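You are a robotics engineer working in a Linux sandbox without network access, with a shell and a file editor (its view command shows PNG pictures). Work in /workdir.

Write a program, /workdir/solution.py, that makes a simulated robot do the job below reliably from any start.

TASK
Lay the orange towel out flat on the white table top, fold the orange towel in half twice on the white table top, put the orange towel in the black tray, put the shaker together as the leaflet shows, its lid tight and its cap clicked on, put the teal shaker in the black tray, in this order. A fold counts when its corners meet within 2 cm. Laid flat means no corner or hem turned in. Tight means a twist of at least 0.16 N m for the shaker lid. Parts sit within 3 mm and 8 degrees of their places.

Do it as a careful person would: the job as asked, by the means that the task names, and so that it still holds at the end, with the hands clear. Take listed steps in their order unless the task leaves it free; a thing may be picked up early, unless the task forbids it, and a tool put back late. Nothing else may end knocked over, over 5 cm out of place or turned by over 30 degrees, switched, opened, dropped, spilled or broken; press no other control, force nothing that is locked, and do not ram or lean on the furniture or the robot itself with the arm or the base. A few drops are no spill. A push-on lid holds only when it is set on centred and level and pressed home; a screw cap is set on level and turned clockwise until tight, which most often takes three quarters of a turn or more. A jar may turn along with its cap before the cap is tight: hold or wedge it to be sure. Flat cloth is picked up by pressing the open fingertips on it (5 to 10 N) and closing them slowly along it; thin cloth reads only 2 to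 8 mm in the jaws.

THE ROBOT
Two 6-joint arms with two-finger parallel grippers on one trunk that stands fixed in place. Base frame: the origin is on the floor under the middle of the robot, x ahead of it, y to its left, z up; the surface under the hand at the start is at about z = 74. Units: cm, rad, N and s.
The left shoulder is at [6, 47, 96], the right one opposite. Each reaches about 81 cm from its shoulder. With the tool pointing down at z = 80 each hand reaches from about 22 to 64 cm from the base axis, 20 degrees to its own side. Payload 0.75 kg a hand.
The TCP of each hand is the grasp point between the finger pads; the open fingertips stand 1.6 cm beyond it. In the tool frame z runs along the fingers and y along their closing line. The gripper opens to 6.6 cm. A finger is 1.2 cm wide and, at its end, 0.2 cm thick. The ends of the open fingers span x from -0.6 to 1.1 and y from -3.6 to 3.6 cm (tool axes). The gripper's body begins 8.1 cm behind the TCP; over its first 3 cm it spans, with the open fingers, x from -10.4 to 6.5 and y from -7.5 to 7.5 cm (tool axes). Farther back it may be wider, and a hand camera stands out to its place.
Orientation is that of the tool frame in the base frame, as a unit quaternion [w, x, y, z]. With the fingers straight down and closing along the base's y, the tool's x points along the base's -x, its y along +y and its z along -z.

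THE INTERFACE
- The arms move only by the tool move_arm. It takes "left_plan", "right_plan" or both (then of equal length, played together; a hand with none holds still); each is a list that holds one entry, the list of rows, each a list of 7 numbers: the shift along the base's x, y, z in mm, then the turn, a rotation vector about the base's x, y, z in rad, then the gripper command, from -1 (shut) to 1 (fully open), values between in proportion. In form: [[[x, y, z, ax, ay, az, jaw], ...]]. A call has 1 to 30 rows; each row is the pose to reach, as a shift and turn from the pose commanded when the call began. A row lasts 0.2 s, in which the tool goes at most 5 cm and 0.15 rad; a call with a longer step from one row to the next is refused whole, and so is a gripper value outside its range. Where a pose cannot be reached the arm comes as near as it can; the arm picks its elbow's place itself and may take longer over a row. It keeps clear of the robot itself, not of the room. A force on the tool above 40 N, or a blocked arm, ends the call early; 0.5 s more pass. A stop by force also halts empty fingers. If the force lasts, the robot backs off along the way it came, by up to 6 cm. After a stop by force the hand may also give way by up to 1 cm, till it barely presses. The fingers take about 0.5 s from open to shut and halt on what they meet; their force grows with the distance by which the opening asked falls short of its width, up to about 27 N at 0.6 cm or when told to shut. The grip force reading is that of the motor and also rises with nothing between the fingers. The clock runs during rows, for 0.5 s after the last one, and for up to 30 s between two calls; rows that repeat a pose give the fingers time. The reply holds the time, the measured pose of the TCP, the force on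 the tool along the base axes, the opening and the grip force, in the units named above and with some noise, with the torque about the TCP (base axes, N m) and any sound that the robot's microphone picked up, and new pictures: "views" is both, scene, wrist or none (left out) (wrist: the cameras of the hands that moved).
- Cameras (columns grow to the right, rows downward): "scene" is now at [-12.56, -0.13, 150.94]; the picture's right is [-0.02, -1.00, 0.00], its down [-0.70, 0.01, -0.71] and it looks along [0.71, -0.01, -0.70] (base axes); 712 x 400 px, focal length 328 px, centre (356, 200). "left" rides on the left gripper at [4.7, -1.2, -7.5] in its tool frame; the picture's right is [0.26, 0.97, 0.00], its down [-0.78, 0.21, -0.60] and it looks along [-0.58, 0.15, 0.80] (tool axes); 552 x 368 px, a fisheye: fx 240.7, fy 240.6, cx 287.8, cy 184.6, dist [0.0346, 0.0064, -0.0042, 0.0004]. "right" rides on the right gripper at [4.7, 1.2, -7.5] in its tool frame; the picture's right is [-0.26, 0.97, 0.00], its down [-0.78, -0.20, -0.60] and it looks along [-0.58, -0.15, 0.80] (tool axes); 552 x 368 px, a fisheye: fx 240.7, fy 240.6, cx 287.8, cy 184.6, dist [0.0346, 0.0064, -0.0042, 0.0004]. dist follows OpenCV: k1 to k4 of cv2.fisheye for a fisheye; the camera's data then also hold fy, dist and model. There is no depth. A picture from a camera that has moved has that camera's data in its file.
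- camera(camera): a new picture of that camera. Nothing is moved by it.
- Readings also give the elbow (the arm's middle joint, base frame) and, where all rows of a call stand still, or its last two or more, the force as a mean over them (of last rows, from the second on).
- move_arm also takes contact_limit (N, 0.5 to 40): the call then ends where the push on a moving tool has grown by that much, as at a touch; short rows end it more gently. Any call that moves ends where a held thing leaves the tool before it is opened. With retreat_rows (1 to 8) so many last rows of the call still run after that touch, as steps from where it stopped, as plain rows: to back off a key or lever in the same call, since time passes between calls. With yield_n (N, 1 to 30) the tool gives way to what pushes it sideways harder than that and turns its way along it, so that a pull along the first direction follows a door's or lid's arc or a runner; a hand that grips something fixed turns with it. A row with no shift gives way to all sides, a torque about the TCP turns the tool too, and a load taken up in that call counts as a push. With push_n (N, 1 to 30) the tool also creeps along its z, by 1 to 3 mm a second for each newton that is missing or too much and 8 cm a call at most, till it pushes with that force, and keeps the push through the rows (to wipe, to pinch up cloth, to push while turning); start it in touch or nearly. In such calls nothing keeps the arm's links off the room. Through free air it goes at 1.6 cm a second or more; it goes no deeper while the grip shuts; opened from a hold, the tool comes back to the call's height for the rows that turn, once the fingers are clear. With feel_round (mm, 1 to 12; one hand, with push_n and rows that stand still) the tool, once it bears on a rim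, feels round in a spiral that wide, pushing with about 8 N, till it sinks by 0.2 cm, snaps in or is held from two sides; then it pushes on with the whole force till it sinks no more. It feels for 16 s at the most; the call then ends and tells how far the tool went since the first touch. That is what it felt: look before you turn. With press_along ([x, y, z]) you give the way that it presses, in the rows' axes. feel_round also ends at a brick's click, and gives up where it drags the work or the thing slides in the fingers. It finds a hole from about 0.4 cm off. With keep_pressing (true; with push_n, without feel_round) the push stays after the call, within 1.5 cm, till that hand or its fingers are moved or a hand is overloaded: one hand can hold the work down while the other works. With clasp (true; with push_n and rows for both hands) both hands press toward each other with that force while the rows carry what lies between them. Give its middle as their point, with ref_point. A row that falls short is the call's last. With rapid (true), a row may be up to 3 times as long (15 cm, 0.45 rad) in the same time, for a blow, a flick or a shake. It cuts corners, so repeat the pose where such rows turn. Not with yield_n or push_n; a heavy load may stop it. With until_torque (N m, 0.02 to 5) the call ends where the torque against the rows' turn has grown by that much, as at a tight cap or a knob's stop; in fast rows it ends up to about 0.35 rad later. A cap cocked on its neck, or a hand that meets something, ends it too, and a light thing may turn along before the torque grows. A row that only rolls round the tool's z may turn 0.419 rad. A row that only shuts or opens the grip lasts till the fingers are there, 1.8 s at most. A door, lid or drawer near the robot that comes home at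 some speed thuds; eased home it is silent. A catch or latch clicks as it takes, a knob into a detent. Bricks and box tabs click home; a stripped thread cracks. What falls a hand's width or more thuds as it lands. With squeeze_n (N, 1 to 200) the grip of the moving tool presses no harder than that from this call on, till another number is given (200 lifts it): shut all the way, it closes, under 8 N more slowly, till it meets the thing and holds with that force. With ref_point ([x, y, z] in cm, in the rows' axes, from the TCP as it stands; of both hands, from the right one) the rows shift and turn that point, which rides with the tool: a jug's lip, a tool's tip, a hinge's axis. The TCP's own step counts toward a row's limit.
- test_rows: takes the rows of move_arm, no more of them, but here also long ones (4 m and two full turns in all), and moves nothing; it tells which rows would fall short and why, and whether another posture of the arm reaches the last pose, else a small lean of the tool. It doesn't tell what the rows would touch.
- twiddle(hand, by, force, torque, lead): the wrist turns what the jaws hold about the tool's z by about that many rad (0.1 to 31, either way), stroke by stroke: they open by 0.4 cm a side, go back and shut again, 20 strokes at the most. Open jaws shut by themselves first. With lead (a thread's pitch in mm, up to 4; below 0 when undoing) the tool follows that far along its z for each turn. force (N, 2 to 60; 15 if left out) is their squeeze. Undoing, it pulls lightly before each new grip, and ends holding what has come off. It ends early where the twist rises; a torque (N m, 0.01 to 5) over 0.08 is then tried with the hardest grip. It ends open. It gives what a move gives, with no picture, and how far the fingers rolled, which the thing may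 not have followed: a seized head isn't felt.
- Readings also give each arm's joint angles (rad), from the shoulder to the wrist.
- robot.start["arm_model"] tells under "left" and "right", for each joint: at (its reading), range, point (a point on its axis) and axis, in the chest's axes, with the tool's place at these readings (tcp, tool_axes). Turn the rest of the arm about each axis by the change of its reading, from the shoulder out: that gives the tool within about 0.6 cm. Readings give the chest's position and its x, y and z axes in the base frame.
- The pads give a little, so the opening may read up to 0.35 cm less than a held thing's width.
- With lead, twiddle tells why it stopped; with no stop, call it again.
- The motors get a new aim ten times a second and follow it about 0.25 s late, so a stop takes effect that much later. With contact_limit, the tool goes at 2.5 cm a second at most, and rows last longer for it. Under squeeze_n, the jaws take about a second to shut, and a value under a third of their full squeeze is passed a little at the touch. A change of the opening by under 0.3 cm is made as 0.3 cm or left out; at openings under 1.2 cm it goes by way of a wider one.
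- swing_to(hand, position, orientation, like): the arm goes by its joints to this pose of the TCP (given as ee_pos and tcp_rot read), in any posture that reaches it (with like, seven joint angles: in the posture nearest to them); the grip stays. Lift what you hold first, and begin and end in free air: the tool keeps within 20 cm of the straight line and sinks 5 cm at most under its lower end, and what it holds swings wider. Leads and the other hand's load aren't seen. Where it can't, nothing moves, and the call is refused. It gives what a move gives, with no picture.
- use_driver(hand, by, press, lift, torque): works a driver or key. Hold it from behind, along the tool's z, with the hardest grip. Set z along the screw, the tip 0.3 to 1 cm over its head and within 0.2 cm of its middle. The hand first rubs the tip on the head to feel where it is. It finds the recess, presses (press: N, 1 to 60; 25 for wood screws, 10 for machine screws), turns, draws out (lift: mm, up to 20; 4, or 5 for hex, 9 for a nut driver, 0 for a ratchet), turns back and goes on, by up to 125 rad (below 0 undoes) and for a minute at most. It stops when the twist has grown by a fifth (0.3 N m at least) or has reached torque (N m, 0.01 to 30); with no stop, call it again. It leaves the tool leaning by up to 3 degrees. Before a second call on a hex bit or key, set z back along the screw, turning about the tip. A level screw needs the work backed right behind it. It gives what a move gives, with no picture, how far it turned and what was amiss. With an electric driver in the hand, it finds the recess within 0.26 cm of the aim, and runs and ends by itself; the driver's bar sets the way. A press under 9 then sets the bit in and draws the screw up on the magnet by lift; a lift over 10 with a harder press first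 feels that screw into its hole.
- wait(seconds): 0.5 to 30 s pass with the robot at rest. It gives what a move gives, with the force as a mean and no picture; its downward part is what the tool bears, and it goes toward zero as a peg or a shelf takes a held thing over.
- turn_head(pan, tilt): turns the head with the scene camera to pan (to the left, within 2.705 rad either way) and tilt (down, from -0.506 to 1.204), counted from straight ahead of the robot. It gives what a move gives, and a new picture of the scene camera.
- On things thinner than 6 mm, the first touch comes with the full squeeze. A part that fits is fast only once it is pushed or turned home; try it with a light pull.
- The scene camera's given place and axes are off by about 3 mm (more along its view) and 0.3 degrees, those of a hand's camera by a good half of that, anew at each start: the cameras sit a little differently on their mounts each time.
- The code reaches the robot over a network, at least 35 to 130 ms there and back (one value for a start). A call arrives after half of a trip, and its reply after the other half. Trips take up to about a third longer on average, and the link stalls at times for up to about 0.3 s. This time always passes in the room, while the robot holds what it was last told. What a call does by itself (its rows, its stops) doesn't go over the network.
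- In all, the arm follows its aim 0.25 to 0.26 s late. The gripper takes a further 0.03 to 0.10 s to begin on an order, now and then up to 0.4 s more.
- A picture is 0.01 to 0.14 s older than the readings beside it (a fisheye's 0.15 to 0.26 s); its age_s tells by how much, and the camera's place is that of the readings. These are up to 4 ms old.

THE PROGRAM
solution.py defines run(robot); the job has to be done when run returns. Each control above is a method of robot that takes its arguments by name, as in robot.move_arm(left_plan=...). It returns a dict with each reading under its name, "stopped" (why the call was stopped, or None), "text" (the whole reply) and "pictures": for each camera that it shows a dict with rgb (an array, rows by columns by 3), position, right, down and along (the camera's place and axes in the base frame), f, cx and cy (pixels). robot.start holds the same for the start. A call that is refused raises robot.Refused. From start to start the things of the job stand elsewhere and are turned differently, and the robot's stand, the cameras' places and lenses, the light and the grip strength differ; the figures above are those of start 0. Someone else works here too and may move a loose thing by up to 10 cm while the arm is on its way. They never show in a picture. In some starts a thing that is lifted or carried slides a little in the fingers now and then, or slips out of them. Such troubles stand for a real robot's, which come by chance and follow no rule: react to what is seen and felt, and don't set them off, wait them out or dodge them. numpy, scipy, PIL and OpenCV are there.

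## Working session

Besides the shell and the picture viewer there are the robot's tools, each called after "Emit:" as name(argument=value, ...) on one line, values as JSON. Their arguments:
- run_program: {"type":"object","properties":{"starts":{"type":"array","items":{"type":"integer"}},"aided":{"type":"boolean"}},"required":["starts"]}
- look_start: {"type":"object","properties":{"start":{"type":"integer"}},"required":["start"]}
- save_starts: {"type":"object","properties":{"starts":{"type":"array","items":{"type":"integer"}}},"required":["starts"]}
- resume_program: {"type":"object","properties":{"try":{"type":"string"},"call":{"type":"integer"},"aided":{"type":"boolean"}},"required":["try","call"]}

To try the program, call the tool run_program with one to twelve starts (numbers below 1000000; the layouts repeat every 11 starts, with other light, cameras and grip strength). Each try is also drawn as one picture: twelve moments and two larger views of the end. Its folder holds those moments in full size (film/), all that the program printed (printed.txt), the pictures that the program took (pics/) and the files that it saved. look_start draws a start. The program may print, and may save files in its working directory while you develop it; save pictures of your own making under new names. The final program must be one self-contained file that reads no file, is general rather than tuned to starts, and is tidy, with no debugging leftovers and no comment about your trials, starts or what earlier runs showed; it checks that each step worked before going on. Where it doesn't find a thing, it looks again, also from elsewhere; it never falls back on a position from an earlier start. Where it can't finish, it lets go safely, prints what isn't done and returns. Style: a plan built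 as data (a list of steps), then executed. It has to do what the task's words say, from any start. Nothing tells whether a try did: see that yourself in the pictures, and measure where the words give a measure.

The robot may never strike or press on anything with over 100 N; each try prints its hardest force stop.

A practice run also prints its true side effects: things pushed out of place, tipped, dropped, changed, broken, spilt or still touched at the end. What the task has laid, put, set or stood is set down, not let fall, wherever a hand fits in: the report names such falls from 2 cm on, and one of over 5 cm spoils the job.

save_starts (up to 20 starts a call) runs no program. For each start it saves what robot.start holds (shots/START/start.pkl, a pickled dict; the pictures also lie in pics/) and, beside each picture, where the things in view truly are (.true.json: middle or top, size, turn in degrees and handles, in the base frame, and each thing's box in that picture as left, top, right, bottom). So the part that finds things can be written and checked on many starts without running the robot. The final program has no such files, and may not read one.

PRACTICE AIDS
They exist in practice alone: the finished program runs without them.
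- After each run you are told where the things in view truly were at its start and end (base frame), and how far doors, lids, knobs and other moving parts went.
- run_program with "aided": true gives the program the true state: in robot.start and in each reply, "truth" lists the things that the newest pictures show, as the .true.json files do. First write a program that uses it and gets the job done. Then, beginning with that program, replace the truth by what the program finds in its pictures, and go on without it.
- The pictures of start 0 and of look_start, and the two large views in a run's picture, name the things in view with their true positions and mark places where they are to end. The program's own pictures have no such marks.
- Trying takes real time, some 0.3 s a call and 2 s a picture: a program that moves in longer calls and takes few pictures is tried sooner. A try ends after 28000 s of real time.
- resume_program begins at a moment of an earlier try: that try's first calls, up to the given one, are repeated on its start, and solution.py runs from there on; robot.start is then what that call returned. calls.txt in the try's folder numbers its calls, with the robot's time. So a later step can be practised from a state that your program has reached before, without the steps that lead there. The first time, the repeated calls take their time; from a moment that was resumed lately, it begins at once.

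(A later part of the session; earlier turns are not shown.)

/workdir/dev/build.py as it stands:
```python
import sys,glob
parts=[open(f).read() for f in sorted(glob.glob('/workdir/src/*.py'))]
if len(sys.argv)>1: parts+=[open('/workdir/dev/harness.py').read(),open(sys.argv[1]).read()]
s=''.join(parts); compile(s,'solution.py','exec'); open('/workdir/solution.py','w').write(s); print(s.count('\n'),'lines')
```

```bash
cd /workdir; cat src/a_core.py src/b_rig.py
```

```text
"""Spread, fold and stow a towel, then build a shaker and stow it, with two arms.

Units are cm, N and degrees (joints: rad) in the robot's base frame. The job is the
list PLAN at the end of this file; run() executes it step by step.
"""
import itertools

import cv2
import numpy as np
from scipy import ndimage
from scipy.optimize import least_squares
from scipy.spatial.transform import Rotation

UP = np.array([0.0, 0.0, 1.0])
FINGERS_DOWN = np.diag([-1.0, 1.0, -1.0])
TIP = 1.6                 # the fingertips stand this far beyond the TCP
PAD = 0.25                # the middle of the pads lies this far along the tool's x
TIPS = np.array([PAD, 0.0, TIP])
FULL_OPENING = 6.6


class Trouble(Exception):
    """A step cannot be finished."""


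# ---------------------------------------------------------------- geometry

def unit(v):
    v = np.asarray(v, float)
    return v / np.maximum(np.linalg.norm(v, axis=-1, keepdims=True), 1e-12)


def norm(v):
    return float(np.linalg.norm(v))


def expm(rotvec):
    return cv2.Rodrigues(np.asarray(rotvec, float))[0]


def logm(R):
    return Rotation.from_matrix(R).as_rotvec()


def turn(axis, degrees):
    return expm(unit(axis) * np.radians(degrees))


def heading(degrees):
    return np.array([np.cos(np.radians(degrees)), np.sin(np.radians(degrees)), 0.0])


def bearing(v):
    return float(np.degrees(np.arctan2(v[1], v[0])))


def wrap(degrees, period=360.0):
    return (degrees + period / 2) % period - period / 2


def at(point, z):
    return np.array([point[0], point[1], z], float)


def tool(yaw=0.0, lean=0.0, toward=None):
    """Fingers down, hand camera looking along `yaw`, fingertips leant toward a bearing."""
    side = heading((yaw if toward is None else toward) - 90)
    return turn(side, lean) @ turn(UP, yaw) @ FINGERS_DOWN


# ---------------------------------------------------------------- cameras

class View:
    """A picture together with the pose and the lens of its camera."""

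    def __init__(self, picture, position=None, axes=None, hand=None):
        self.picture, self.hand, self.labels = picture, hand, None
        self.rgb = np.ascontiguousarray(picture["rgb"], np.uint8)
        self.p = np.array(picture["position"], float) if position is None else position
        self.R = camera_axes(picture) if axes is None else axes
        self.focal = np.array([picture["f"], picture.get("fy", picture["f"])], float)
        self.centre = np.array([picture["cx"], picture["cy"]], float) - 0.5
        self.fisheye = picture.get("model") == "fisheye"
        self.dist = np.array(picture["dist"], float) if self.fisheye else None

    def _bend(self, angle):
        return angle * np.polyval(np.r_[self.dist[::-1], 1.0], angle ** 2)

    def project(self, points):
        q = (np.asarray(points, float) - self.p) @ self.R
        if not self.fisheye:
            return q[..., :2] / np.maximum(q[..., 2:], 1e-6) * self.focal + self.centre
        r = np.maximum(np.hypot(q[..., 0], q[..., 1]), 1e-9)
        scale = self._bend(np.minimum(np.arctan2(r, q[..., 2]), 1.7)) / r
        return q[..., :2] * scale[..., None] * self.focal + self.centre

    def own_rays(self, pixels):
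        xy = (np.asarray(pixels, float) - self.centre) / self.focal
        if not self.fisheye:
            return unit(np.concatenate([xy, np.ones_like(xy[..., :1])], -1))
        r = np.maximum(np.linalg.norm(xy, axis=-1, keepdims=True), 1e-9)
        angles = np.linspace(0, 1.6, 400)
        angle = np.interp(r, self._bend(angles), angles)
        return np.concatenate([xy / r * np.sin(angle), np.cos(angle)], -1)

    def rays(self, pixels):
        return self.own_rays(pixels) @ self.R.T

    def on_level(self, pixels, z):
        """Where the rays through these pixels meet the level plane at height z."""
        d = self.rays(pixels)
        return self.p + d * ((z - self.p[2]) / np.minimum(d[..., 2:], -1e-3))

    def sample(self, image, pixels):
        grid = np.asarray(pixels, np.float32).reshape(-1, pixels.shape[-2], 2)
        out = cv2.remap(image, grid, None, cv2.INTER_LINEAR, borderMode=cv2.BORDER_CONSTANT)
        return out.reshape(pixels.shape[:-1] + image.shape[2:])


def camera_axes(picture):
    axes = np.array([picture["right"], picture["down"], picture["along"]], float).T
    return Rotation.from_matrix(axes).as_matrix()


# ---------------------------------------------------------------- arms

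class Kinematics:
    """The arm as its motors read it."""

    def __init__(self, model, chest):
        self.used = [i for i, a in enumerate(model["axis"]) if norm(a) > 0.5]
        self.zero = np.array(model["at"])[self.used]
        self.points = np.array(model["point"])[self.used] + chest
        self.axes = unit(np.array(model["axis"])[self.used])
        self.tcp = np.array(model["tcp"]) + chest
        self.R = Rotation.from_matrix(np.array(model["tool_axes"]).T).as_matrix()
        self.low, self.high = (np.array(model["range"])[self.used] + [0.02, -0.02]).T
        self.low[2] = 0.48        # the elbow stays short of stretched
        self.shoulder = self.points[1]

    def forward(self, q):
        R, t, axes, points = np.eye(3), np.zeros(3), [], []
        for axis, point, angle in zip(self.axes, self.points, q - self.zero):
            axes.append(R @ axis)
            points.append(R @ point + t)
            Q = expm(axis * angle)
            t, R = t + R @ (point - Q @ point), R @ Q
        p, axes = R @ self.tcp + t, np.array(axes)
        return p, R @ self.R, np.vstack([np.cross(axes, p - np.array(points)).T, axes.T])

    def inverse(self, p, R, q, offsets):
        """Joint angles near q that give this pose, or None."""
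        for _ in range(50):
            p1, R1, J = self.forward(q + offsets)
            miss = np.r_[p - p1, 20 * logm(R @ R1.T)]
            if norm(miss) < 0.005:
                return q
            J[3:] *= 20
            step = J.T @ np.linalg.solve(J @ J.T + 0.5 * np.eye(6), miss)
            q = np.clip(q + step * min(1, 0.3 / max(abs(step).max(), 1e-9)), self.low, self.high)
        return q if norm(miss) < 0.1 else None

    def levers(self, q):
        """How far the hand's weight hangs out from each joint, in m."""
        _, R, J = self.forward(q)
        return (J[:3] + np.cross(J[3:].T, -12 * R[:, 2] - 2 * R[:, 0]).T)[2] / 100


class Arm:
    """One arm: its readings, its calibration and the friction in its joints."""

    BAND = np.array([4.0, 12.0, 8.5, 2.0, 2.4, 4.5]) * 1e-3    # dead band of each joint
    SAG = np.array([0.0, 42.0, 35.0, 0.0, 0.0, 0.0]) * 1e-3    # droop per metre of lever

    def __init__(self, side, start):
        self.side = side
        self.sign = 1.0 if side == "left" else -1.0
        self.kin = Kinematics(start["arm_model"][side], np.array(start["chest position"]))
        self.offsets, self.shift = np.zeros(6), np.zeros(3)
        self.read(start)
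        self.aim = self.q + self.sag(self.q)
        self.jaw = 1.0
        picture = start["pictures"][side]
        p, R = self.pose()
        self.camera_p, self.camera_R = R.T @ (picture["position"] - p), R.T @ camera_axes(picture)

    def read(self, reply):
        self.q = np.array(reply[self.side + "_joint angles"])[self.kin.used]
        self.opening = reply[self.side + "_opening"]

    def sag(self, q):
        return self.SAG * self.kin.levers(q)

    def pose(self, q=None):
        p, R, _ = self.kin.forward((self.q if q is None else q) + self.offsets)
        return p + self.shift, R

    @property
    def p(self):
        return self.pose()[0]

    @property
    def R(self):
        return self.pose()[1]

    def solve(self, p, R, q=None):
        if q is None:
            away = p - self.kin.shoulder
            q = np.array([-self.sign * np.arctan2(away[1], away[0]), 0.3, 1.3, 0.0, 1.3, 0.0])
            R0 = self.kin.forward(q)[1]
            q[5] = self.kin.forward(q)[2][3:, 5] @ logm(R @ R0.T)
        return self.kin.inverse(p - self.shift, R, q, self.offsets)

    def outward(self, p):
        return bearing(p[:2] - self.kin.shoulder[:2])

    def reaches(self, p, R, spare=1.0):
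        """Whether the arm gets there with this much to spare, and without a straight wrist."""
        p = np.asarray(p, float)
        q = self.solve(p + spare * unit(p - self.kin.shoulder), R)
        return q is not None and abs(q[4]) > 0.22

    def touching(self, point, yaw=None):
        """The most upright pose that has the fingertips at this point."""
        outward = self.outward(point)
        for lean in range(0, 91, 3):
            R = tool(outward if yaw is None else yaw, lean, outward)
            if self.reaches(point - R @ TIPS, R):
                return point - R @ TIPS, R
        raise Trouble(f"the {self.side} hand cannot reach {np.round(point)}")

    @property
    def tips(self):
        return self.p + self.R @ TIPS

    def view(self, picture, q=None):
        p, R = self.pose(q)
        opening = self.opening if q is None else FULL_OPENING
        return View(picture, p + R @ self.camera_p, R @ self.camera_R, (p, R, opening))

    def route(self, poses):
        """From here through these poses: in straight lines, or by the joints where the arm cannot follow those."""
        route, q = [self.pose()], self.q
        for p, R in poses:
            p, end = np.asarray(p, float), q
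            for pose in glide([route[-1], (p, R)], 12):
                end = None if end is None else self.solve(*pose, end)
            if end is None:
                end = self.solve(p, R)
                if end is None:
                    raise Trouble(f"the {self.side} hand cannot reach {np.round(p)}")
                route += [self.pose(q + share * (end - q)) for share in np.arange(1, 10) / 10]
            route.append((p, R))
            q = end
        return route

    def aims(self, path):
        """Joint commands that make the tool follow the path in spite of droop and friction."""
        q, rest = self.q, self.q
        slack = np.clip((self.aim - q - self.sag(q)) / self.BAND, -1, 1)
        aims = []
        for p, R, _ in path:
            q = self.solve(p, R, q)
            if q is None:
                raise Trouble(f"the {self.side} hand cannot reach {np.round(p)}")
            moves = abs(q - rest) > 0.0008
            slack, rest = np.where(moves, np.sign(q - rest), slack), np.where(moves, q, rest)
            aims.append(rest + self.sag(rest) + self.BAND * slack)
        return aims

    def rows(self, aims, jaws):
        p0, R0, _ = self.kin.forward(self.aim)
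        poses = [self.kin.forward(aim) for aim in aims]
        return [[float(v) for v in np.r_[10 * (p - p0), logm(R @ R0.T), jaw]]
                for (p, R, _), jaw in zip(poses, jaws)]

    def loosen(self):
        """In free air the command lies within the dead band of the reading."""
        rest = self.q + self.sag(self.q)
        self.aim = rest + np.clip(self.aim - rest, -self.BAND, self.BAND)


def jaw_for(opening):
    return float(np.clip(2 * opening / FULL_OPENING - 1, -1, 1))


def rows_needed(poses, speed):
    length = sum(norm(b[0] - a[0]) for a, b in zip(poses, poses[1:]))
    angle = sum(norm(logm(b[1] @ a[1].T)) for a, b in zip(poses, poses[1:]))
    return int(np.ceil(1.25 * max(length / (0.2 * speed), angle / 0.1, 0.7)))


def glide(poses, count):
    """`count` poses along the polyline through these, easing in and out."""
    spans = [max(norm(b[0] - a[0]), 25 * norm(logm(b[1] @ a[1].T)), 1e-6)
             for a, b in zip(poses, poses[1:])]
    marks = np.r_[0, np.cumsum(spans)] / sum(spans)
    t = (np.arange(count) + 0.5) / count
    pace = np.minimum(1, np.minimum(t, 1 - t) / 0.18 + 0.05)
    out = []
    for s in np.cumsum(pace) / pace.sum():
        k = min(np.searchsorted(marks, s) - 1, len(spans) - 1)
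        u = (s - marks[k]) / (marks[k + 1] - marks[k])
        (p0, R0), (p1, R1) = poses[k], poses[k + 1]
        out.append((p0 + u * (p1 - p0), expm(u * logm(R1 @ R0.T)) @ R0))
    return out


class Rig:
    """The robot, moved in calibrated coordinates."""

    def __init__(self, robot):
        self.robot = robot
        self.left, self.right = Arm("left", robot.start), Arm("right", robot.start)
        self.arms = (self.left, self.right)
        self.scene_shift, self.scene_turn = np.zeros(3), np.eye(3)
        self.reply = robot.start

    def other(self, arm):
        return self.right if arm is self.left else self.left

    def call(self, name, **arguments):
        try:
            self.reply = getattr(self.robot, name)(**arguments)
        except self.robot.Refused as refusal:
            raise Trouble(f"{name} was refused: {refusal}")
        for arm in self.arms:
            arm.read(self.reply)
        return self.reply

    def send(self, commands, free=True, **options):
        """Play joint commands, {arm: (aims, jaws)}; tell whether all rows ran."""
        count = max(len(aims) for aims, _ in commands.values())
        for first in range(0, count, 30):
            steps = range(first, min(first + 30, count))
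            parts = {arm: ([aims[min(k, len(aims) - 1)] for k in steps],
                           [jaws[min(k, len(jaws) - 1)] for k in steps])
                     for arm, (aims, jaws) in commands.items()}
            plans = {arm.side + "_plan": [arm.rows(*part)] for arm, part in parts.items()}
            stopped = self.call("move_arm", **plans, **options)["stopped"]
            for arm, (aims, jaws) in parts.items():
                arm.aim = arm.q + arm.sag(arm.q) if stopped else aims[-1]
                arm.jaw = jaws[-1]
            if stopped:
                return False
        for arm in commands:
            if free:
                arm.loosen()
        return True

    def follow(self, routes, speed=12.0, opening=None, hold=1, free=True, **options):
        """Move the hands together, each through its list of (position, axes)."""
        routes = {arm: arm.route(poses) for arm, poses in routes.items()}
        count = max(rows_needed(poses, speed) for poses in routes.values())
        for _ in range(4):
            commands = {}
            for arm, poses in routes.items():
                jaw = arm.jaw if opening is None else jaw_for(opening)
                path = [(p, R, jaw) for p, R in glide(poses, count)]
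                path += path[-1:] * hold
                commands[arm] = (arm.aims(path), [jaw] * len(path))
            if all(self.steps_fit(arm, aims) for arm, (aims, _) in commands.items()):
                break
            count = int(count * 1.4) + 1
        return self.send(commands, free, **options)

    @staticmethod
    def steps_fit(arm, aims):
        poses = [arm.kin.forward(aim) for aim in [arm.aim] + aims]
        return all(norm(b[0] - a[0]) < 4.8 and norm(logm(b[1] @ a[1].T)) < 0.145
                   for a, b in zip(poses, poses[1:]))

    def move(self, arm, p=None, R=None, **options):
        pose = (arm.p if p is None else p, arm.R if R is None else R)
        return self.follow({arm: [pose]}, **options)

    def settle(self, arm, p, R, within=0.08, **options):
        """Move there and correct until the readings agree."""
        for _ in range(4):
            if not self.move(arm, p, R, **options):
                return False
            if norm(arm.p - p) < within and norm(logm(arm.R @ R.T)) < 0.012:
                break
        return True

    def grip(self, arms, opening, rows=1, **options):
        """Change only the opening, over so many rows."""
        commands = {}
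        for arm in arms:
            jaws = np.linspace(arm.jaw, jaw_for(opening), rows + 1)[1:]
            commands[arm] = ([arm.aim] * (rows + 2), list(jaws))
        return self.send(commands, free=False, **options)

    def picture(self, camera):
        return self.robot.camera(camera=camera)["pictures"][camera]

    def look(self, arm):
        return arm.view(self.picture(arm.side))

    def scene(self, picture=None):
        picture = picture or self.picture("scene")
        return View(picture, picture["position"] + self.scene_shift,
                    self.scene_turn @ camera_axes(picture))


# ---------------------------------------------------------------- calibration

TABLE = 74.0              # the calibrated frame is tied to the table top by touch


def features(view):
    grey = cv2.cvtColor(view.rgb, cv2.COLOR_RGB2GRAY)
    dark = (grey < 0.3 * np.percentile(grey, 90)).astype(np.uint8)
    robot_body = cv2.morphologyEx(dark, cv2.MORPH_OPEN, np.ones((21 if view.fisheye else 13,) * 2))
    sift = cv2.SIFT_create(contrastThreshold=0.015)
    points, codes = sift.detectAndCompute(grey, 1 - cv2.dilate(robot_body, np.ones((9, 9))))
    if len(points) < 2:
        return np.zeros((0, 3)), np.zeros((0, 128))
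    pixels = np.array([point.pt for point in points]) - 0.25
    return view.own_rays(pixels), np.sqrt(codes / codes.sum(1, keepdims=True))


def match_views(views):
    """Pairs of rays, in camera axes, that two pictures have to the same spot."""
    found = [features(view) for view in views]
    pairs = []
    for i, j in itertools.combinations(range(len(views)), 2):
        (rays_i, codes_i), (rays_j, codes_j) = found[i], found[j]
        if min(len(rays_i), len(rays_j)) < 2:
            continue
        a, b = rays_i @ views[i].R.T, rays_j @ views[j].R.T
        spots = views[i].p + a * (TABLE + 3 - views[i].p[2]) / np.minimum(a[:, 2:], -0.05)
        near = unit(spots - views[j].p) @ b.T > np.cos(np.radians(22))
        likeness = np.where(near, codes_i @ codes_j.T, 0)
        best = likeness.argmax(1)
        second, first = np.sqrt(np.maximum(2 - 2 * np.sort(likeness, 1)[:, -2:], 0)).T
        mutual = likeness.argmax(0)[best] == np.arange(len(a))
        for k in np.nonzero(mutual & (first < 0.75 * second) & (first < 0.49))[0]:
            pairs.append((i, j, rays_i[k], rays_j[best[k]]))
    return [np.array(column) for column in zip(*pairs)]


def fingertips(arm, pictures):
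    """The sharp corners of the open fingers: (place in the tool frame, pixel)."""
    light = np.max([p["rgb"].mean(2) / np.percentile(p["rgb"], 90) for p in pictures], 0).astype(np.float32)
    view = View(pictures[0], arm.camera_p, arm.camera_R)
    steps = np.arange(-13, 13, 0.2)
    for side in (-1, 1):
        corner = np.array([0.83, side * 3.35, TIP])
        guess = view.project(corner)
        way = unit(guess - view.project(corner + [-0.6, side * 0.15, -0.8]))
        grid = guess + np.stack(np.meshgrid(steps, steps), -1)
        patch = view.sample(light, grid)
        dark = grid[patch < np.percentile(patch, [3, 80]).mean()]
        yield corner, dark[dark @ way > (dark @ way).max() - 0.5].mean(0)


class Calibration:
    """Joint offsets and camera mounts, from what the cameras see in common and from touches."""

    HAND = np.r_[np.radians([1.5, 1, 1, 3, 3, 3]), [0.3] * 3, np.radians([0.2] * 3), [0.12] * 3]
    SPREAD = np.r_[HAND, HAND, np.radians([0.3] * 3), [0.3] * 3]

    def __init__(self, rig, shots, scene_picture):
        self.rig, self.shots, self.scene_picture = rig, shots, scene_picture
        self.mounts = [(arm.camera_p, arm.camera_R) for arm in rig.arms]
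        self.touches = []
        self.tips = []
        for arm in rig.arms:
            own = [picture for owner, _, picture in shots if owner is arm]
            self.tips += [(arm, own[0], corner, pixel) for corner, pixel in fingertips(arm, own)]
        self.x = np.zeros(len(self.SPREAD))
        self.pairs = match_views(self.views())
        if not self.pairs:
            raise Trouble("the cameras see nothing in common")

    def views(self):
        return [arm.view(picture, q) for arm, q, picture in self.shots] + [self.rig.scene(self.scene_picture)]

    def adopt(self, x):
        x = x * self.SPREAD
        for arm, (p, R), own in zip(self.rig.arms, self.mounts, x[:30].reshape(2, 15)):
            arm.offsets, arm.shift = own[:6], own[6:9]
            arm.camera_R, arm.camera_p = expm(own[9:12]) @ R, p + own[12:]
        self.rig.scene_turn, self.rig.scene_shift = expm(x[30:33]), x[33:]

    def misses(self, x):
        """By how many pixels each pair of rays fails to meet."""
        self.adopt(x)
        views = self.views()
        places, axes = np.array([v.p for v in views]), np.array([v.R for v in views])
        i, j, a, b = self.pairs
        a, b = np.einsum("nij,nj->ni", axes[i], a), np.einsum("nij,nj->ni", axes[j], b)
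        base = unit(places[j] - places[i])
        na, nb = np.cross(base, a), np.cross(base, b)
        return 240 * (na * b).sum(1) / np.sqrt((na ** 2).sum(1) + (nb ** 2).sum(1) + 1e-9)

    def fit(self, scales):
        def residuals(x):
            seen = self.misses(x) * weights
            felt = [(lowest_tip(*arm.pose(q), 0.0) - TABLE) / 0.03 for arm, q in self.touches]
            tips = [View(picture, arm.camera_p, arm.camera_R).project(corner) - pixel
                    for arm, picture, corner, pixel in self.tips]
            return np.r_[seen, felt, np.ravel(tips) / 0.6, x]

        for scale in scales:
            weights = 1 / (1 + (self.misses(self.x) / scale) ** 2) / max(scale, 1.5)
            self.x = least_squares(residuals, self.x, max_nfev=3).x
        good = abs(self.misses(self.x)) < 1.2
        owners = np.array([arm.side for arm, _, _ in self.shots] + ["scene"])
        return {side: int((good & ((owners[self.pairs[0]] == side) | (owners[self.pairs[1]] == side))).sum())
                for side in ("left", "right", "scene")}


def lowest_tip(p, R, opening):
    """The height of the lowest corner of the fingertips."""
    return p[2] + TIP * R[2, 2] + min(0.83 * R[2, 0], -0.3 * R[2, 0]) - (opening / 2 + 0.2) * abs(R[2, 1])
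```

```bash
cd /workdir; cat src/g_cloth.py
```

```text
# ---------------------------------------------------------------- handling the towel

WORK = Grid((22, 80), (-60, 42), 0.2)


class Pinch:
    """How a hand takes hold of cloth: where its fingertips meet, and from which opening.

    At an edge one finger rests on the cloth; the hand shifts by `pin` as it closes,
    so that this finger stays put while the other sweeps the hem up.
    """

    def __init__(self, spot, R, opening, pin):
        self.spot, self.R, self.opening, self.pin = spot, R, opening, pin

    def start(self):
        """The TCP when the open fingertips just touch the table."""
        p = self.spot - self.pin - self.R @ TIPS
        return p + (TABLE - lowest_tip(p, self.R, self.opening)) * UP

    def overhang(self, bench):
        """How far the hand stands out behind the towel's stretch, where the leaflet leans back."""
        points = hand_points(self.start(), self.R, self.opening) - bench.zone()
        return (points[:, 0] - 0.3 * points[:, 2]).max() - TOWEL[1] - 2.5

    def fits(self, bench, arm):
        points = hand_points(self.start(), self.R, self.opening)
        return (all(arm.reaches(self.start() + up * UP, self.R, 0.6) for up in (-0.6, 7.0))
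                and bench.room(points).min() > 0.5 and bench.off_tray(points[points[:, 2] < TABLE + 4]).min() > 0.2)


def corner_pinch(bench, arm, corner):
    """The best way for this hand to take the corner, with its cost; None if there is none."""
    options, outward = [], arm.outward(corner.point)
    for off in range(-180, 180, 15):
        yaw = bearing(corner.inward) + off
        swing = abs(wrap(yaw - outward))
        closing = heading(yaw + 90) * np.sign(heading(yaw + 90) @ corner.inward)
        edgewise = min(1.0, 1.42 * closing @ corner.inward)
        for lean in range(0, 37 if swing < 40 else 13, 4) if swing < 150 else ():
            pinch = Pinch(corner.point + (1.8 + 0.7 * edgewise) * corner.inward,
                          tool(yaw, lean, yaw + 180 * (swing > 90)), 5.5 - 1.9 * edgewise, 1.2 * edgewise * closing)
            if pinch.fits(bench, arm):
                options.append((0.01 * lean + 0.001 * swing + 0.001 * abs(off) + 0.3 * (off % 45 > 0) + 0.3 * edgewise
                                + 0.1 * max(pinch.overhang(bench), 0), pinch))
                break
    return min(options, key=lambda option: option[0], default=None)


def has_cloth(arm):
    return 0.1 < arm.opening < 3.0


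def hover(job, pinches):
    """Bring the open hands over their pinches and give what their cameras see."""
    for arm, pinch in pinches.items():
        job.bench.go(arm, pinch.start() + 6 * UP, pinch.R, opening=FULL_OPENING)
    return {arm: job.rig.look(arm) for arm in pinches}


def corner_near(view, point, inward, height=CLOTH):
    """The corner that a close view shows at about this place, or None."""
    corners = [corner for corner in Outline(view, Grid.around(point, 11), height).corners()
               if corner.inward @ inward > 0.8 and norm(corner.point - point) < 2.5]
    return min(corners, key=lambda corner: corner.flaw, default=None)


def pinch_up(job, pinches):
    """Press the open fingertips on the cloth, close them slowly and lift; tell whether all hands hold it."""
    rig = job.rig
    for arm, pinch in pinches.items():
        rig.move(arm, pinch.start() + 1.5 * UP, pinch.R, opening=pinch.opening)
    rig.follow({arm: [(pinch.start() + 1.5 * UP, pinch.R)] for arm, pinch in pinches.items()})
    rig.follow({arm: [(pinch.start() - 0.6 * UP, pinch.R)] for arm, pinch in pinches.items()}, speed=2, free=False)
    for _ in range(3):
        shut = min(1 - arm.opening / pinch.opening for arm, pinch in pinches.items())
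        shares = np.minimum(1, np.arange(max(shut, 0) + 0.1, 1.25, 0.1))
        if rig.send({arm: (arm.aims([(pinch.start() - 0.6 * UP + share * pinch.pin, pinch.R, None) for share in shares]),
                           [jaw_for(pinch.opening * (1 - share)) for share in shares])
                     for arm, pinch in pinches.items()}, free=False, squeeze_n=200):
            break
    rig.follow({arm: [(arm.p + 2.5 * UP, arm.R)] for arm in pinches}, speed=5)
    return all(has_cloth(arm) for arm in pinches)


def let_go(job, arms, opening=4.5):
    job.rig.grip(arms, opening, rows=6)
    job.rig.follow({arm: [(arm.p + 5 * UP, arm.R)] for arm in arms}, speed=5)


def tow(job, routes, speed=8.0):
    """Move hands that hold cloth."""
    if not job.rig.follow(routes, speed=speed) or not all(has_cloth(arm) for arm in routes):
        raise Trouble("the towel slipped from the fingers")


def survey(job, height=CLOTH):
    """The towel's outline with both hands out of the picture."""
    job.bench.park()
    return Outline(job.rig.scene(), WORK, height)


def take_corners(job, corners):
    """Pinch a corner with each of these hands, aiming anew from close by."""
    def pinches():
        options = {arm: corner and corner_pinch(job.bench, arm, corner) for arm, corner in corners.items()}
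        if not all(options.values()):
            raise Trouble("a corner of the towel cannot be got at")
        return {arm: option[1] for arm, option in options.items()}

    for _ in range(3):
        corners = {arm: Outline(view, Grid.around(corners[arm].point, 12)).tip(-corners[arm].inward, corners[arm].point)
                   for arm, view in hover(job, pinches()).items()}
        pinch_up(job, pinches())
        for arm, corner in corners.items():
            job.twists[arm] = wrap(bearing(-arm.R[:, 0]) - bearing(corner.inward))
        print('   close', [(c.point, round(c.flaw, 2), round(job.twists[a]), a.opening) for a, c in corners.items()])
        corners = {arm: corner for arm, corner in corners.items() if not has_cloth(arm)}
        if not corners:
            return
    raise Trouble("a corner of the towel was missed")


# ---------------------------------------------------------------- spreading the towel

def zone_point(bench, x, y, z):
    """A point counted from the middle of the near edge of the towel's stretch."""
    return bench.zone() + [x, TOWEL[0] / 2 + y, z]


def true_corners(outline, flaw=1.2):
    return sorted((corner for corner in outline.corners() if corner.flaw < flaw), key=lambda corner: corner.flaw)


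def trail(job, arm):
    """Hang the towel from one hand and trail its lowest point, always a corner, onto the table; give that."""
    side = arm.sign
    hang, way = at((job.bench.zone()[0] + 7, -13 * side), TABLE), heading(70 * side)

    def over(along, up):
        return arm.touching(hang + along * way + up * UP)

    first = at(arm.tips + 4 * side * heading(90), max(arm.tips[2] + 12, TABLE + 14))
    tow(job, {arm: [arm.touching(first), over(22, 46), over(12, 57), over(0, 57)]}, speed=11)
    job.rig.call("wait", seconds=1.5)
    spots, cloth, _ = hanging(job.rig.scene(), arm.tips, heading(bearing(hang)))
    length = np.clip(arm.tips[2] - spots[cloth][:, 2].min(initial=arm.tips[2]), 30, 52)
    print('   hangs', length)
    tow(job, {arm: [over(0, length + 1), over(12, length - 4), over(32, length - 19)]})
    return Outline(job.rig.scene(), WORK).tip(-way)


def abreast(job, x, z, span, way):
    """Poses side by side, each hand turned as its corner will lie: the cloth beyond (-1), between (0) or before them."""
    poses = {}
    for arm in job.rig.arms:
        point = zone_point(job.bench, x, arm.sign * span / 2, z)
        swing = wrap(job.twists[arm] - arm.sign * (90 + 45 * way) - arm.outward(point))
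        poses[arm] = arm.touching(point, arm.outward(point) + np.clip(swing, -150, 150))
    return poses


def tow_abreast(job, places, span, way, speed=8.0):
    poses = [abreast(job, x, z, span, way) for x, z in places]
    tow(job, {arm: [pose[arm] for pose in poses] for arm in job.rig.arms}, speed)


def stretch(job, way):
    """Lift the towel with both hands and part them until it is taut; give how far apart they then are."""
    left, right = job.rig.arms
    tow(job, {arm: [(arm.p + max(TABLE + 9 - arm.tips[2], 0) * UP, arm.R)] for arm in job.rig.arms})
    apart = norm((left.tips - right.tips)[:2])
    for span in (26.0, 29.0, 32.0, 35.0, 37.5, 39.5, 41.0, 42.5, 44.0, 46.5, 49.0, 51.0, 52.5):
        if span > min(apart - 3, 37):
            tow_abreast(job, [(18, 31.5)], span, way)
            apart = norm(left.tips - right.tips)
            if apart < span - 0.9:
                break
    return apart


def lay_tips(job):
    """Trail the two corners that hang from the taut diagonal onto the table, the nearer one on top.

    That corner ends a long hem from the farther hand, so the other hand lets go to take it.
    """
    left, right = job.rig.arms
    middle, span = (left.tips + right.tips) / 2, norm(left.tips - right.tips) - 0.5
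    job.rig.call("wait", seconds=1.5)
    arm = left if front_flap(job.rig.scene(), middle) > 0 else right
    tow_abreast(job, [(-3.0, 30.0)], span, 0)
    job.rig.call("wait", seconds=1.0)
    tow_abreast(job, [(-2.5, 25.0), (7.0, 20.5), (20.0, 13.5)], span, 0)
    tow(job, {arm: [arm.touching(zone_point(job.bench, 27.0, 18.0 * arm.sign, 2.5), -90 * arm.sign)]}, speed=6)
    let_go(job, [arm])
    job.bench.park(arm)
    return {arm: Outline(job.rig.scene(), WORK).tip(heading(180 - 25 * arm.sign))}


def lay(job, way):
    """Touch the lower hem down and draw the held one on over it, toward the robot (-1) or away from it (+1)."""
    span = norm(job.rig.left.tips - job.rig.right.tips) - 0.3
    inside = (TOWEL[0] - span) / 2
    length = TOWEL[1] - inside
    end = inside - 0.8 if way < 0 else length - 0.3
    touch = end - way * (length + 3.0)
    tow_abreast(job, [(touch - 4 * way, length + 4)], span, way, speed=7)
    job.rig.call("wait", seconds=1.5)
    tow_abreast(job, [(touch - 4 * way, length + 2), (touch + 9 * way, length - 4), (end - 4 * way, 2.8),
                      (end, 1.0)], span, way)
    let_go(job, job.rig.arms)
    job.last_way = way


def sides(box):
    return np.linalg.norm(box - np.roll(box, -1, 0), axis=1)


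def lies_as(outline, depth, length, within):
    """Whether the outline is a clean oblong of this size."""
    box = outline.rectangle()
    return box is not None and outline.misfit(box) < within and abs(sides(box) - [depth, length] * 2).max() < within


def is_flat(job):
    outline = survey(job)
    return lies_as(outline, TOWEL[1], TOWEL[0], 1.0) and job.bench.inset_at(outline.rectangle()).min() > 1.5


def hold_diagonal(job, outline):
    """Get two opposite corners into the hands and draw the towel taut between them."""
    rig, bench = job.rig, job.bench
    corners = true_corners(outline, 2.0) + [outline.tip(heading(way)) for way in range(0, 360, 30)]
    options = [(corner.flaw + option[0] + 0.3 * (arm is rig.left), arm, corner) for arm in rig.arms
               for corner in corners if corner for option in [corner_pinch(bench, arm, corner)] if option]
    if not options:
        raise Trouble("no edge of the towel can be got at")
    _, arm, corner = min(options, key=lambda option: option[0])
    take_corners(job, {arm: corner})
    for _ in range(3):
        other = rig.other(arm)
        take_corners(job, {other: trail(job, arm)})
        if stretch(job, 0) > np.hypot(*TOWEL) - 4.5:
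            return
        tow_abreast(job, [(14, 31.5)], 24, 0)
        rig.grip([arm], 4.5, rows=6)
        bench.park(arm)
        arm = other
    raise Trouble("no opposite corners of the towel came to hand")


def spread(job):
    """Get the ends of a long hem into the hands, draw it taut and lay the towel down.

    The face that is up as the corners are taken has to come up again, which sets the way of laying.
    """
    bench, (left, right) = job.bench, job.rig.arms
    outline = survey(job)
    hems = [(a.flaw + b.flaw + 1.5 * (way == job.last_way), way, {left: a, right: b})
            for a, b in itertools.permutations(true_corners(outline), 2) for way in (-1, 1)
            if abs(norm(a.point - b.point) - TOWEL[0]) < 2.0 and a.point[1] > b.point[1] + 35
            and min(-way * a.inward[0], -way * b.inward[0]) > 0.3
            and corner_pinch(bench, left, a) and corner_pinch(bench, right, b)]
    if hems:
        _, way, ends = min(hems, key=lambda hem: hem[0])
    else:
        hold_diagonal(job, outline)
        way, ends = -1, lay_tips(job)
    print('way', way)
    take_corners(job, ends)
    if not TOWEL[0] - 9 < stretch(job, way) < TOWEL[0] - 1:
        raise Trouble("the hands do not hold a long hem")
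    lay(job, way)


def drop_cloth(job):
    """Lower whatever cloth the hands hold onto the table and let it go."""
    arms = [arm for arm in job.rig.arms if has_cloth(arm)]
    high = [arm for arm in arms if arm.tips[2] > TABLE + 6]
    if high:
        job.rig.follow({arm: [arm.touching(zone_point(job.bench, x, 12 * arm.sign * (len(arms) - 1), z))
                              for x, z in ((22, min(arm.tips[2] - TABLE, 25)), (6, 3))] for arm in high}, speed=8)
    if arms:
        let_go(job, arms)


# ---------------------------------------------------------------- folding the towel

def page_turn(arm, start, end, yaw):
    """A half circle for the fingertips, so that the cloth rolls over without dragging what lies below."""
    radius, R0, R1 = norm((end - start)[:2]) / 2, arm.R, arm.touching(end, yaw)[1]
    route = []
    for angle in (25, 45, 65, 90, 115, 135, 150, 165, 180):
        c, s, _ = heading(angle)
        point = at((start + end) / 2 - c * (end - start) / 2, end[2] + (TABLE + radius - end[2]) * s)
        R = expm(min(1, angle / 135) * logm(R1 @ R0.T)) @ R0
        route.append((point - R @ TIPS, R) if arm.reaches(point - R @ TIPS, R) else arm.touching(point, yaw))
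    return route


def turn_over(job, routes):
    tow(job, {arm: route[:-3] for arm, route in routes.items()}, speed=7)
    tow(job, {arm: route[-3:] for arm, route in routes.items()}, speed=5)
    let_go(job, list(routes))


SKEW = 0.9


def fold_lengthwise(job):
    """Both hands take the near corners and lay them on the far ones."""
    left, right = job.rig.arms
    box = survey(job).rectangle()
    ahead, across = unit(box[1] + box[2] - box[0] - box[3]), unit(box[0] + box[1] - box[2] - box[3])
    near, far = {left: box[0], right: box[3]}, {left: box[1], right: box[2]}

    def pinches():
        return {arm: Pinch(corner + 2.0 * ahead - 1.5 * arm.sign * across, tool(bearing(ahead) - 90 * arm.sign),
                           3.6, 1.2 * ahead) for arm, corner in near.items()}

    for arm, view in hover(job, pinches()).items():
        seen = corner_near(view, near[arm], unit(ahead - arm.sign * across))
        if seen is None:
            raise Trouble("a corner of the towel is not where it was seen")
        print('near', arm.side, near[arm], seen.point)
        near[arm] = seen.point
    if not pinch_up(job, pinches()):
        raise Trouble("a corner of the towel was missed")
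    turn_over(job, {arm: page_turn(arm, pinch.spot, far[arm] - 2.0 * ahead + (SKEW - 1.5 * arm.sign) * across + UP,
                                   bearing(ahead) - 90 * arm.sign) for arm, pinch in pinches().items()})


def is_strip(job):
    return lies_as(survey(job, 2 * CLOTH), TOWEL[1] / 2 + 0.2, TOWEL[0], 1.2)


def end_pinch(job, box, depth, opening, lean, height):
    """Take the right end of the folded towel in the middle, aiming anew from close by."""
    arm = job.rig.right
    across = unit(box[0] + box[1] - box[2] - box[3])
    ahead = np.cross(across, UP)

    def pinch(corner):
        return {arm: Pinch(corner - 7.5 * ahead + depth * across, tool(bearing(ahead), lean, bearing(across)),
                           opening, 0.57 * depth * across)}

    seen = corner_near(hover(job, pinch(box[2]))[arm], box[2], unit(across - ahead), height)
    print('end', box[2], seen and seen.point)
    if not pinch_up(job, pinch(box[2])):
        raise Trouble("the end of the towel was missed")
    return ahead, across


def fold_crosswise(job):
    """The right hand takes the strip's end, draws the other end within its reach, and lays the one on the other."""
    rig, arm = job.rig, job.rig.right
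    box = survey(job, 2 * CLOTH).rectangle()
    ahead, across = end_pinch(job, box, 2.1, 4.0, 8, 2 * CLOTH)
    start = at(arm.tips, TABLE)
    tow(job, {arm: [arm.touching(start - back * across + up * UP, bearing(ahead))
                    for back, up in ((1, 6), (7, 10), (18, 12))]}, speed=6)
    corners = Outline(rig.scene(), WORK, 2 * CLOTH).corners()
    far = max((c for c in corners if c.inward @ unit(-across - ahead) > 0.8), key=lambda c: c.point[1], default=None)
    if far is None:
        raise Trouble("the left end of the towel is not to be seen")
    across = -max(far.hems, key=lambda hem: abs(hem[1]))
    ahead = np.cross(across, UP)
    print('far', far.point, across, far.flaw)
    end = far.point - 8.0 * ahead - 3.4 * across + 1.6 * UP
    turn_over(job, {arm: page_turn(arm, end - 39 * across, end, bearing(ahead))[1:]})


def is_folded(job):
    return lies_as(survey(job, 3 * CLOTH), TOWEL[1] / 2 + 1.0, TOWEL[0] / 2, 1.6)


def stow_towel(job):
    """Lift the folded towel by its last fold and lay it in the near half of the tray."""
    rig, bench, arm = job.rig, job.bench, job.rig.right
    box = survey(job, 3 * CLOTH).rectangle()
    bench.find_tray(rig.scene())
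    ahead, across = end_pinch(job, box, 2.8, 6.0, 12, 3 * CLOTH)
    start = at(arm.tips, TABLE)
    tow(job, {arm: [arm.touching(start + over * across + up * UP, bearing(ahead))
                    for over, up in ((1, 8), (5, 17), (7, 27))]}, speed=6)
    middle, along, length, _ = bench.tray
    spine = middle - (length / 2 - 6.0) * heading(along)

    def over_tray(places):
        return {arm: [arm.touching(spine + out * heading(along) + up * UP, along + 90) for out, up in places]}

    tow(job, over_tray([(20, 27)]), speed=10)
    rig.call("wait", seconds=1.5)
    tow(job, over_tray([(19.5, 22), (14, 18), (5.5, 10), (0, 2.2)]), speed=6)
    let_go(job, [arm], 5.5)
```

```bash
cd /workdir; python3 dev/build.py dev/x6.py; cat dev/x6.py dev/harness.py dev/brief.py dev/pairs.py dev/show.py
```

```text
1774 lines
def show(r):
    if isinstance(r,dict): return {a.side:show(c) for a,c in r.items()}
    return r if np.isscalar(r) or r is None else (r.point[:2].round(1).tolist(),round(bearing(r.inward)),float(round(r.flaw,2)))
def tw(job, tag):
    rig=job.rig; keep(_scene(rig), tag + '_scene'); t = rig.robot.truth['orange towel']; c=np.array(t['own_corners'])
    print('>>',tag, 'c%d'%rig.robot.n, t['own_corners'], t['lies_open'], t['top_z'], 'open', rig.left.opening, rig.right.opening, 'sides', np.linalg.norm((c-np.roll(c,-1,0))[:,:2],axis=1), 'diag', np.linalg.norm((c-np.roll(c,2,0))[:2,:2],axis=1)); return c
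def traced(name):
    f=globals()[name]
    def g(job,*a,**k):
        r=f(job,*a,**k); print(name,'->',show(r)); tw(job,name); return r
    globals()[name]=g
for n in ('trail','stretch','pinch_up','lay_tips'): traced(n)
_tc=true_corners
def true_corners(o,*a):
    if 0: print('   corners',[(c.point[:2].round(1).tolist(),round(bearing(c.inward)),float(round(c.flaw,2))) for c in o.corners()])
    return _tc(o,*a)
_la=lies_as
def lies_as(o,*a):
    b=o.rectangle(); print('   box',b[:,:2].round(1).tolist(),sides(b),'misfit %.2f'%o.misfit(b),'area',o.area); return _la(o,*a)
def towel(job, first=0):
    for k,(do,check) in enumerate([(spread,is_flat),(fold_lengthwise,is_strip),(fold_crosswise,is_folded),(stow_towel,lambda j:j.bench.park())]):
        if k<first: continue
        for attempt in range(4 if k==0 else 1):
            try: do(job); ok=check(job)
            except Trouble as e:
                print('TROUBLE',e); ok=False
                if k: raise
                drop_cloth(job)
            print('CHECK',do.__name__,ok); tw(job,do.__name__); mark(job,do.__name__)
            if ok: break
        if k==0 and not ok: return
def run(robot):
    try: main(robot)
    except Exception: print(traceback.format_exc()); builtins.print(traceback.format_exc().splitlines()[-1])
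def main(robot):
    job = Job(Spy(robot))
    calibrate(job); report(job); mark(job,'cal')
    print('zone',job.bench.zone(),[p.name for p in in_the_way(job.bench)])
    make_room(job); job.bench.park(); tw(job,'room'); report(job); mark(job,'room')
    towel(job)


# ================= development harness =================
import pickle, os, time, traceback
np.set_printoptions(precision=2, suppress=True, linewidth=170)
import builtins
LOG=open('log.txt','w',buffering=1) if os.path.basename(os.getcwd())!='workdir' else None
def print(*a,**k): builtins.print(*a,file=LOG,**k)
class Spy:
    def __init__(s, robot, n=0): s.robot = robot; s.Refused = robot.Refused; s.start = robot.start; s.n = n; s.truth = {}; s.note(robot.start)
    def note(s, r):
        for t in r.get('truth', []): s.truth[t['name']] = t
    def __getattr__(s, name):
        if name.startswith('__'): raise AttributeError(name)
        def f(**k):
            s.n += 1
            r = getattr(s.robot, name)(**k); s.note(r)
            if r.get('stopped'): print('   [%d] %s STOPPED: %s' % (s.n, name, r['stopped']))
            known = ('time', 'left_', 'right_', 'chest', 'head', 'left joints', 'right joints', 'taken', 'stopped', 'stops so far')
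            extra = [l for l in r['text'].split('\n') if not l.startswith(known)]
            if extra: print('   [%d] %s: %s' % (s.n, name, ' | '.join(extra)[:500]))
            return r
        return f
def checkpoint(obj, rig, name):
    spy = rig.robot; rig.robot = None; reply = rig.reply; rig.reply = None
    with open('ck_%s.pkl' % name, 'wb') as f: Pk(f).dump((obj, spy.n))
    rig.robot = spy; rig.reply = reply
    print('== checkpoint', name, 'call', spy.n, 't', reply.get('time'), 'real %.0f' % (time.time() - T0))
class Pk(pickle.Pickler):
    def persistent_id(s, o):
        if isinstance(o, Part): return o.name.upper()
        return o.__name__ if (isinstance(o, type) or callable(o)) and globals().get(getattr(o, '__name__', '')) is o and getattr(o, '__module__', '') == __name__ else None
class Unp(pickle.Unpickler):
    def persistent_load(s, n): return globals()[n]
def restore(path): return Unp(open('/workdir/runs/' + path, 'rb')).load()
SHOT = [0]
def keep(view, name, **extra):
    SHOT[0] += 1; os.makedirs('v', exist_ok=True); base = 'v/%03d_%s' % (SHOT[0], name)
    cv2.imwrite(base + '.png', view.rgb[:, :, ::-1])
    pickle.dump(dict(picture={k: v for k, v in view.picture.items()}, p=view.p, R=view.R, hand=view.hand, **extra), open(base + '.pkl', 'wb'))
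    return view
T0 = time.time()
NAMES={'teal shaker':BOTTLE,'whisk ball':BALL,'carry ring':RING,'yellow strainer':STRAINER,'shaker lid':LID,'spout cap':CAP}
def true_foot(t):
    c=at(t['centre'],t['foot_top_z'][0])
    return c-1.2*heading(t['yaw']) if t['name']=='carry ring' else c
def report(job):
    T=job.rig.robot.truth
    for n,part in NAMES.items():
        f=job.bench.places.get(part)
        print('   ',part.name,f,'score %.2f'%getattr(part,'score',-1),'err',None if f is None or n not in T else (f-true_foot(T[n]))[:2],'tilt',T.get(n,{}).get('tilt'))
    print('    tray',job.bench.tray,T.get('black tray'))
def resume(robot, path):
    job,n=restore(path); job.rig.robot=Spy(robot,n); job.rig.reply=robot.start; return job
def mark(job,name): checkpoint(job,job.rig,name)
_look=Rig.look; _scene=Rig.scene
def look(s,arm): return keep(_look(s,arm),'%s_c%d'%(arm.side,s.robot.n))
def scene(s,picture=None): return _scene(s,picture) if picture is not None else keep(_scene(s),'scene_c%d'%s.robot.n)
Rig.look=look; Rig.scene=scene
import sys,glob,re
for d in sorted(glob.glob('/workdir/runs/%s_start*'%sys.argv[1]),key=lambda s:int(s.split('start')[1])):
    out=[]
    for l in open(d+'/log.txt'):
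        l=l.strip()
        if l.startswith('stretch'): out.append('S%.1f'%float(l.split()[-1]))
        elif l.startswith('pinch_up'): out.append('P' if 'True' in l else 'p!')
        elif l.startswith('lay_tips'): out.append('tip'+l.split('->')[1].replace(' ',''))
        elif l.startswith('way'): out.append(l.replace(' ',''))
        elif l.startswith('trail'): out.append('tail'+l.split('->')[1].replace(' ',''))
        elif l.startswith('TROUBLE') or 'Trouble:' in l or 'Error' in l: out.append('<<'+l[:70]+'>>')
        elif l.startswith('box'): out.append('box'+re.sub(r'\s+',' ',l[l.index(']]')+2:].split('area')[0]))
        elif l.startswith('CHECK'): out.append(l[6:])
        elif l.startswith('>> spread'): out.append('open '+l[l.index(']]')+2:].split()[0]+'\n     ')
        elif l.startswith(('>> fold','>> stow')): out.append(l[l.index(']]')+2:].split('open')[0]+re.sub(r'\s+',' ',l[l.index('sides'):])+'\n     ')
        elif 'force on the tool' in l: out.append('F'+l.split()[0])
    print(d.split('start')[1]+':',' '.join(out).rstrip())
import sys,glob,subprocess
# pairs.py run cols scale starts : last stretch view + result of each spread
fs=[]
for n in sys.argv[4].split(','):
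    v=sorted(glob.glob('/workdir/runs/%s_start%s/v/*_scene.png'%(sys.argv[1],n)))
    for a,b in zip(v,v[1:]):
        if 'stretch' in a and 'spread' in b: fs+=[a+':210,90,510,250',b+':210,170,510,330']
subprocess.run(['python3','/workdir/dev/mos.py','/workdir/tmp/m.png',sys.argv[2],sys.argv[3],'1']+fs); print(len(fs))
import sys,glob,subprocess,re
# show.py run cols scale [from [to]] : mosaic of traced scenes and hand views
run=glob.glob('/workdir/runs/'+sys.argv[1])[0]; lo=int(sys.argv[4]) if len(sys.argv)>4 else 0; hi=int(sys.argv[5]) if len(sys.argv)>5 else 999
fs=[f for f in sorted(glob.glob(run+'/v/*.png')) if not re.search(r'\d_scene_c',f) and lo<=int(f.split('/')[-1][:3])<=hi]
subprocess.run(['python3','/workdir/dev/mos.py','/workdir/tmp/m.png',sys.argv[2],sys.argv[3],'1']+[f+(':170,40,550,320' if 'scene' in f else ':90,0,470,280') for f in fs]); print(len(fs))
```

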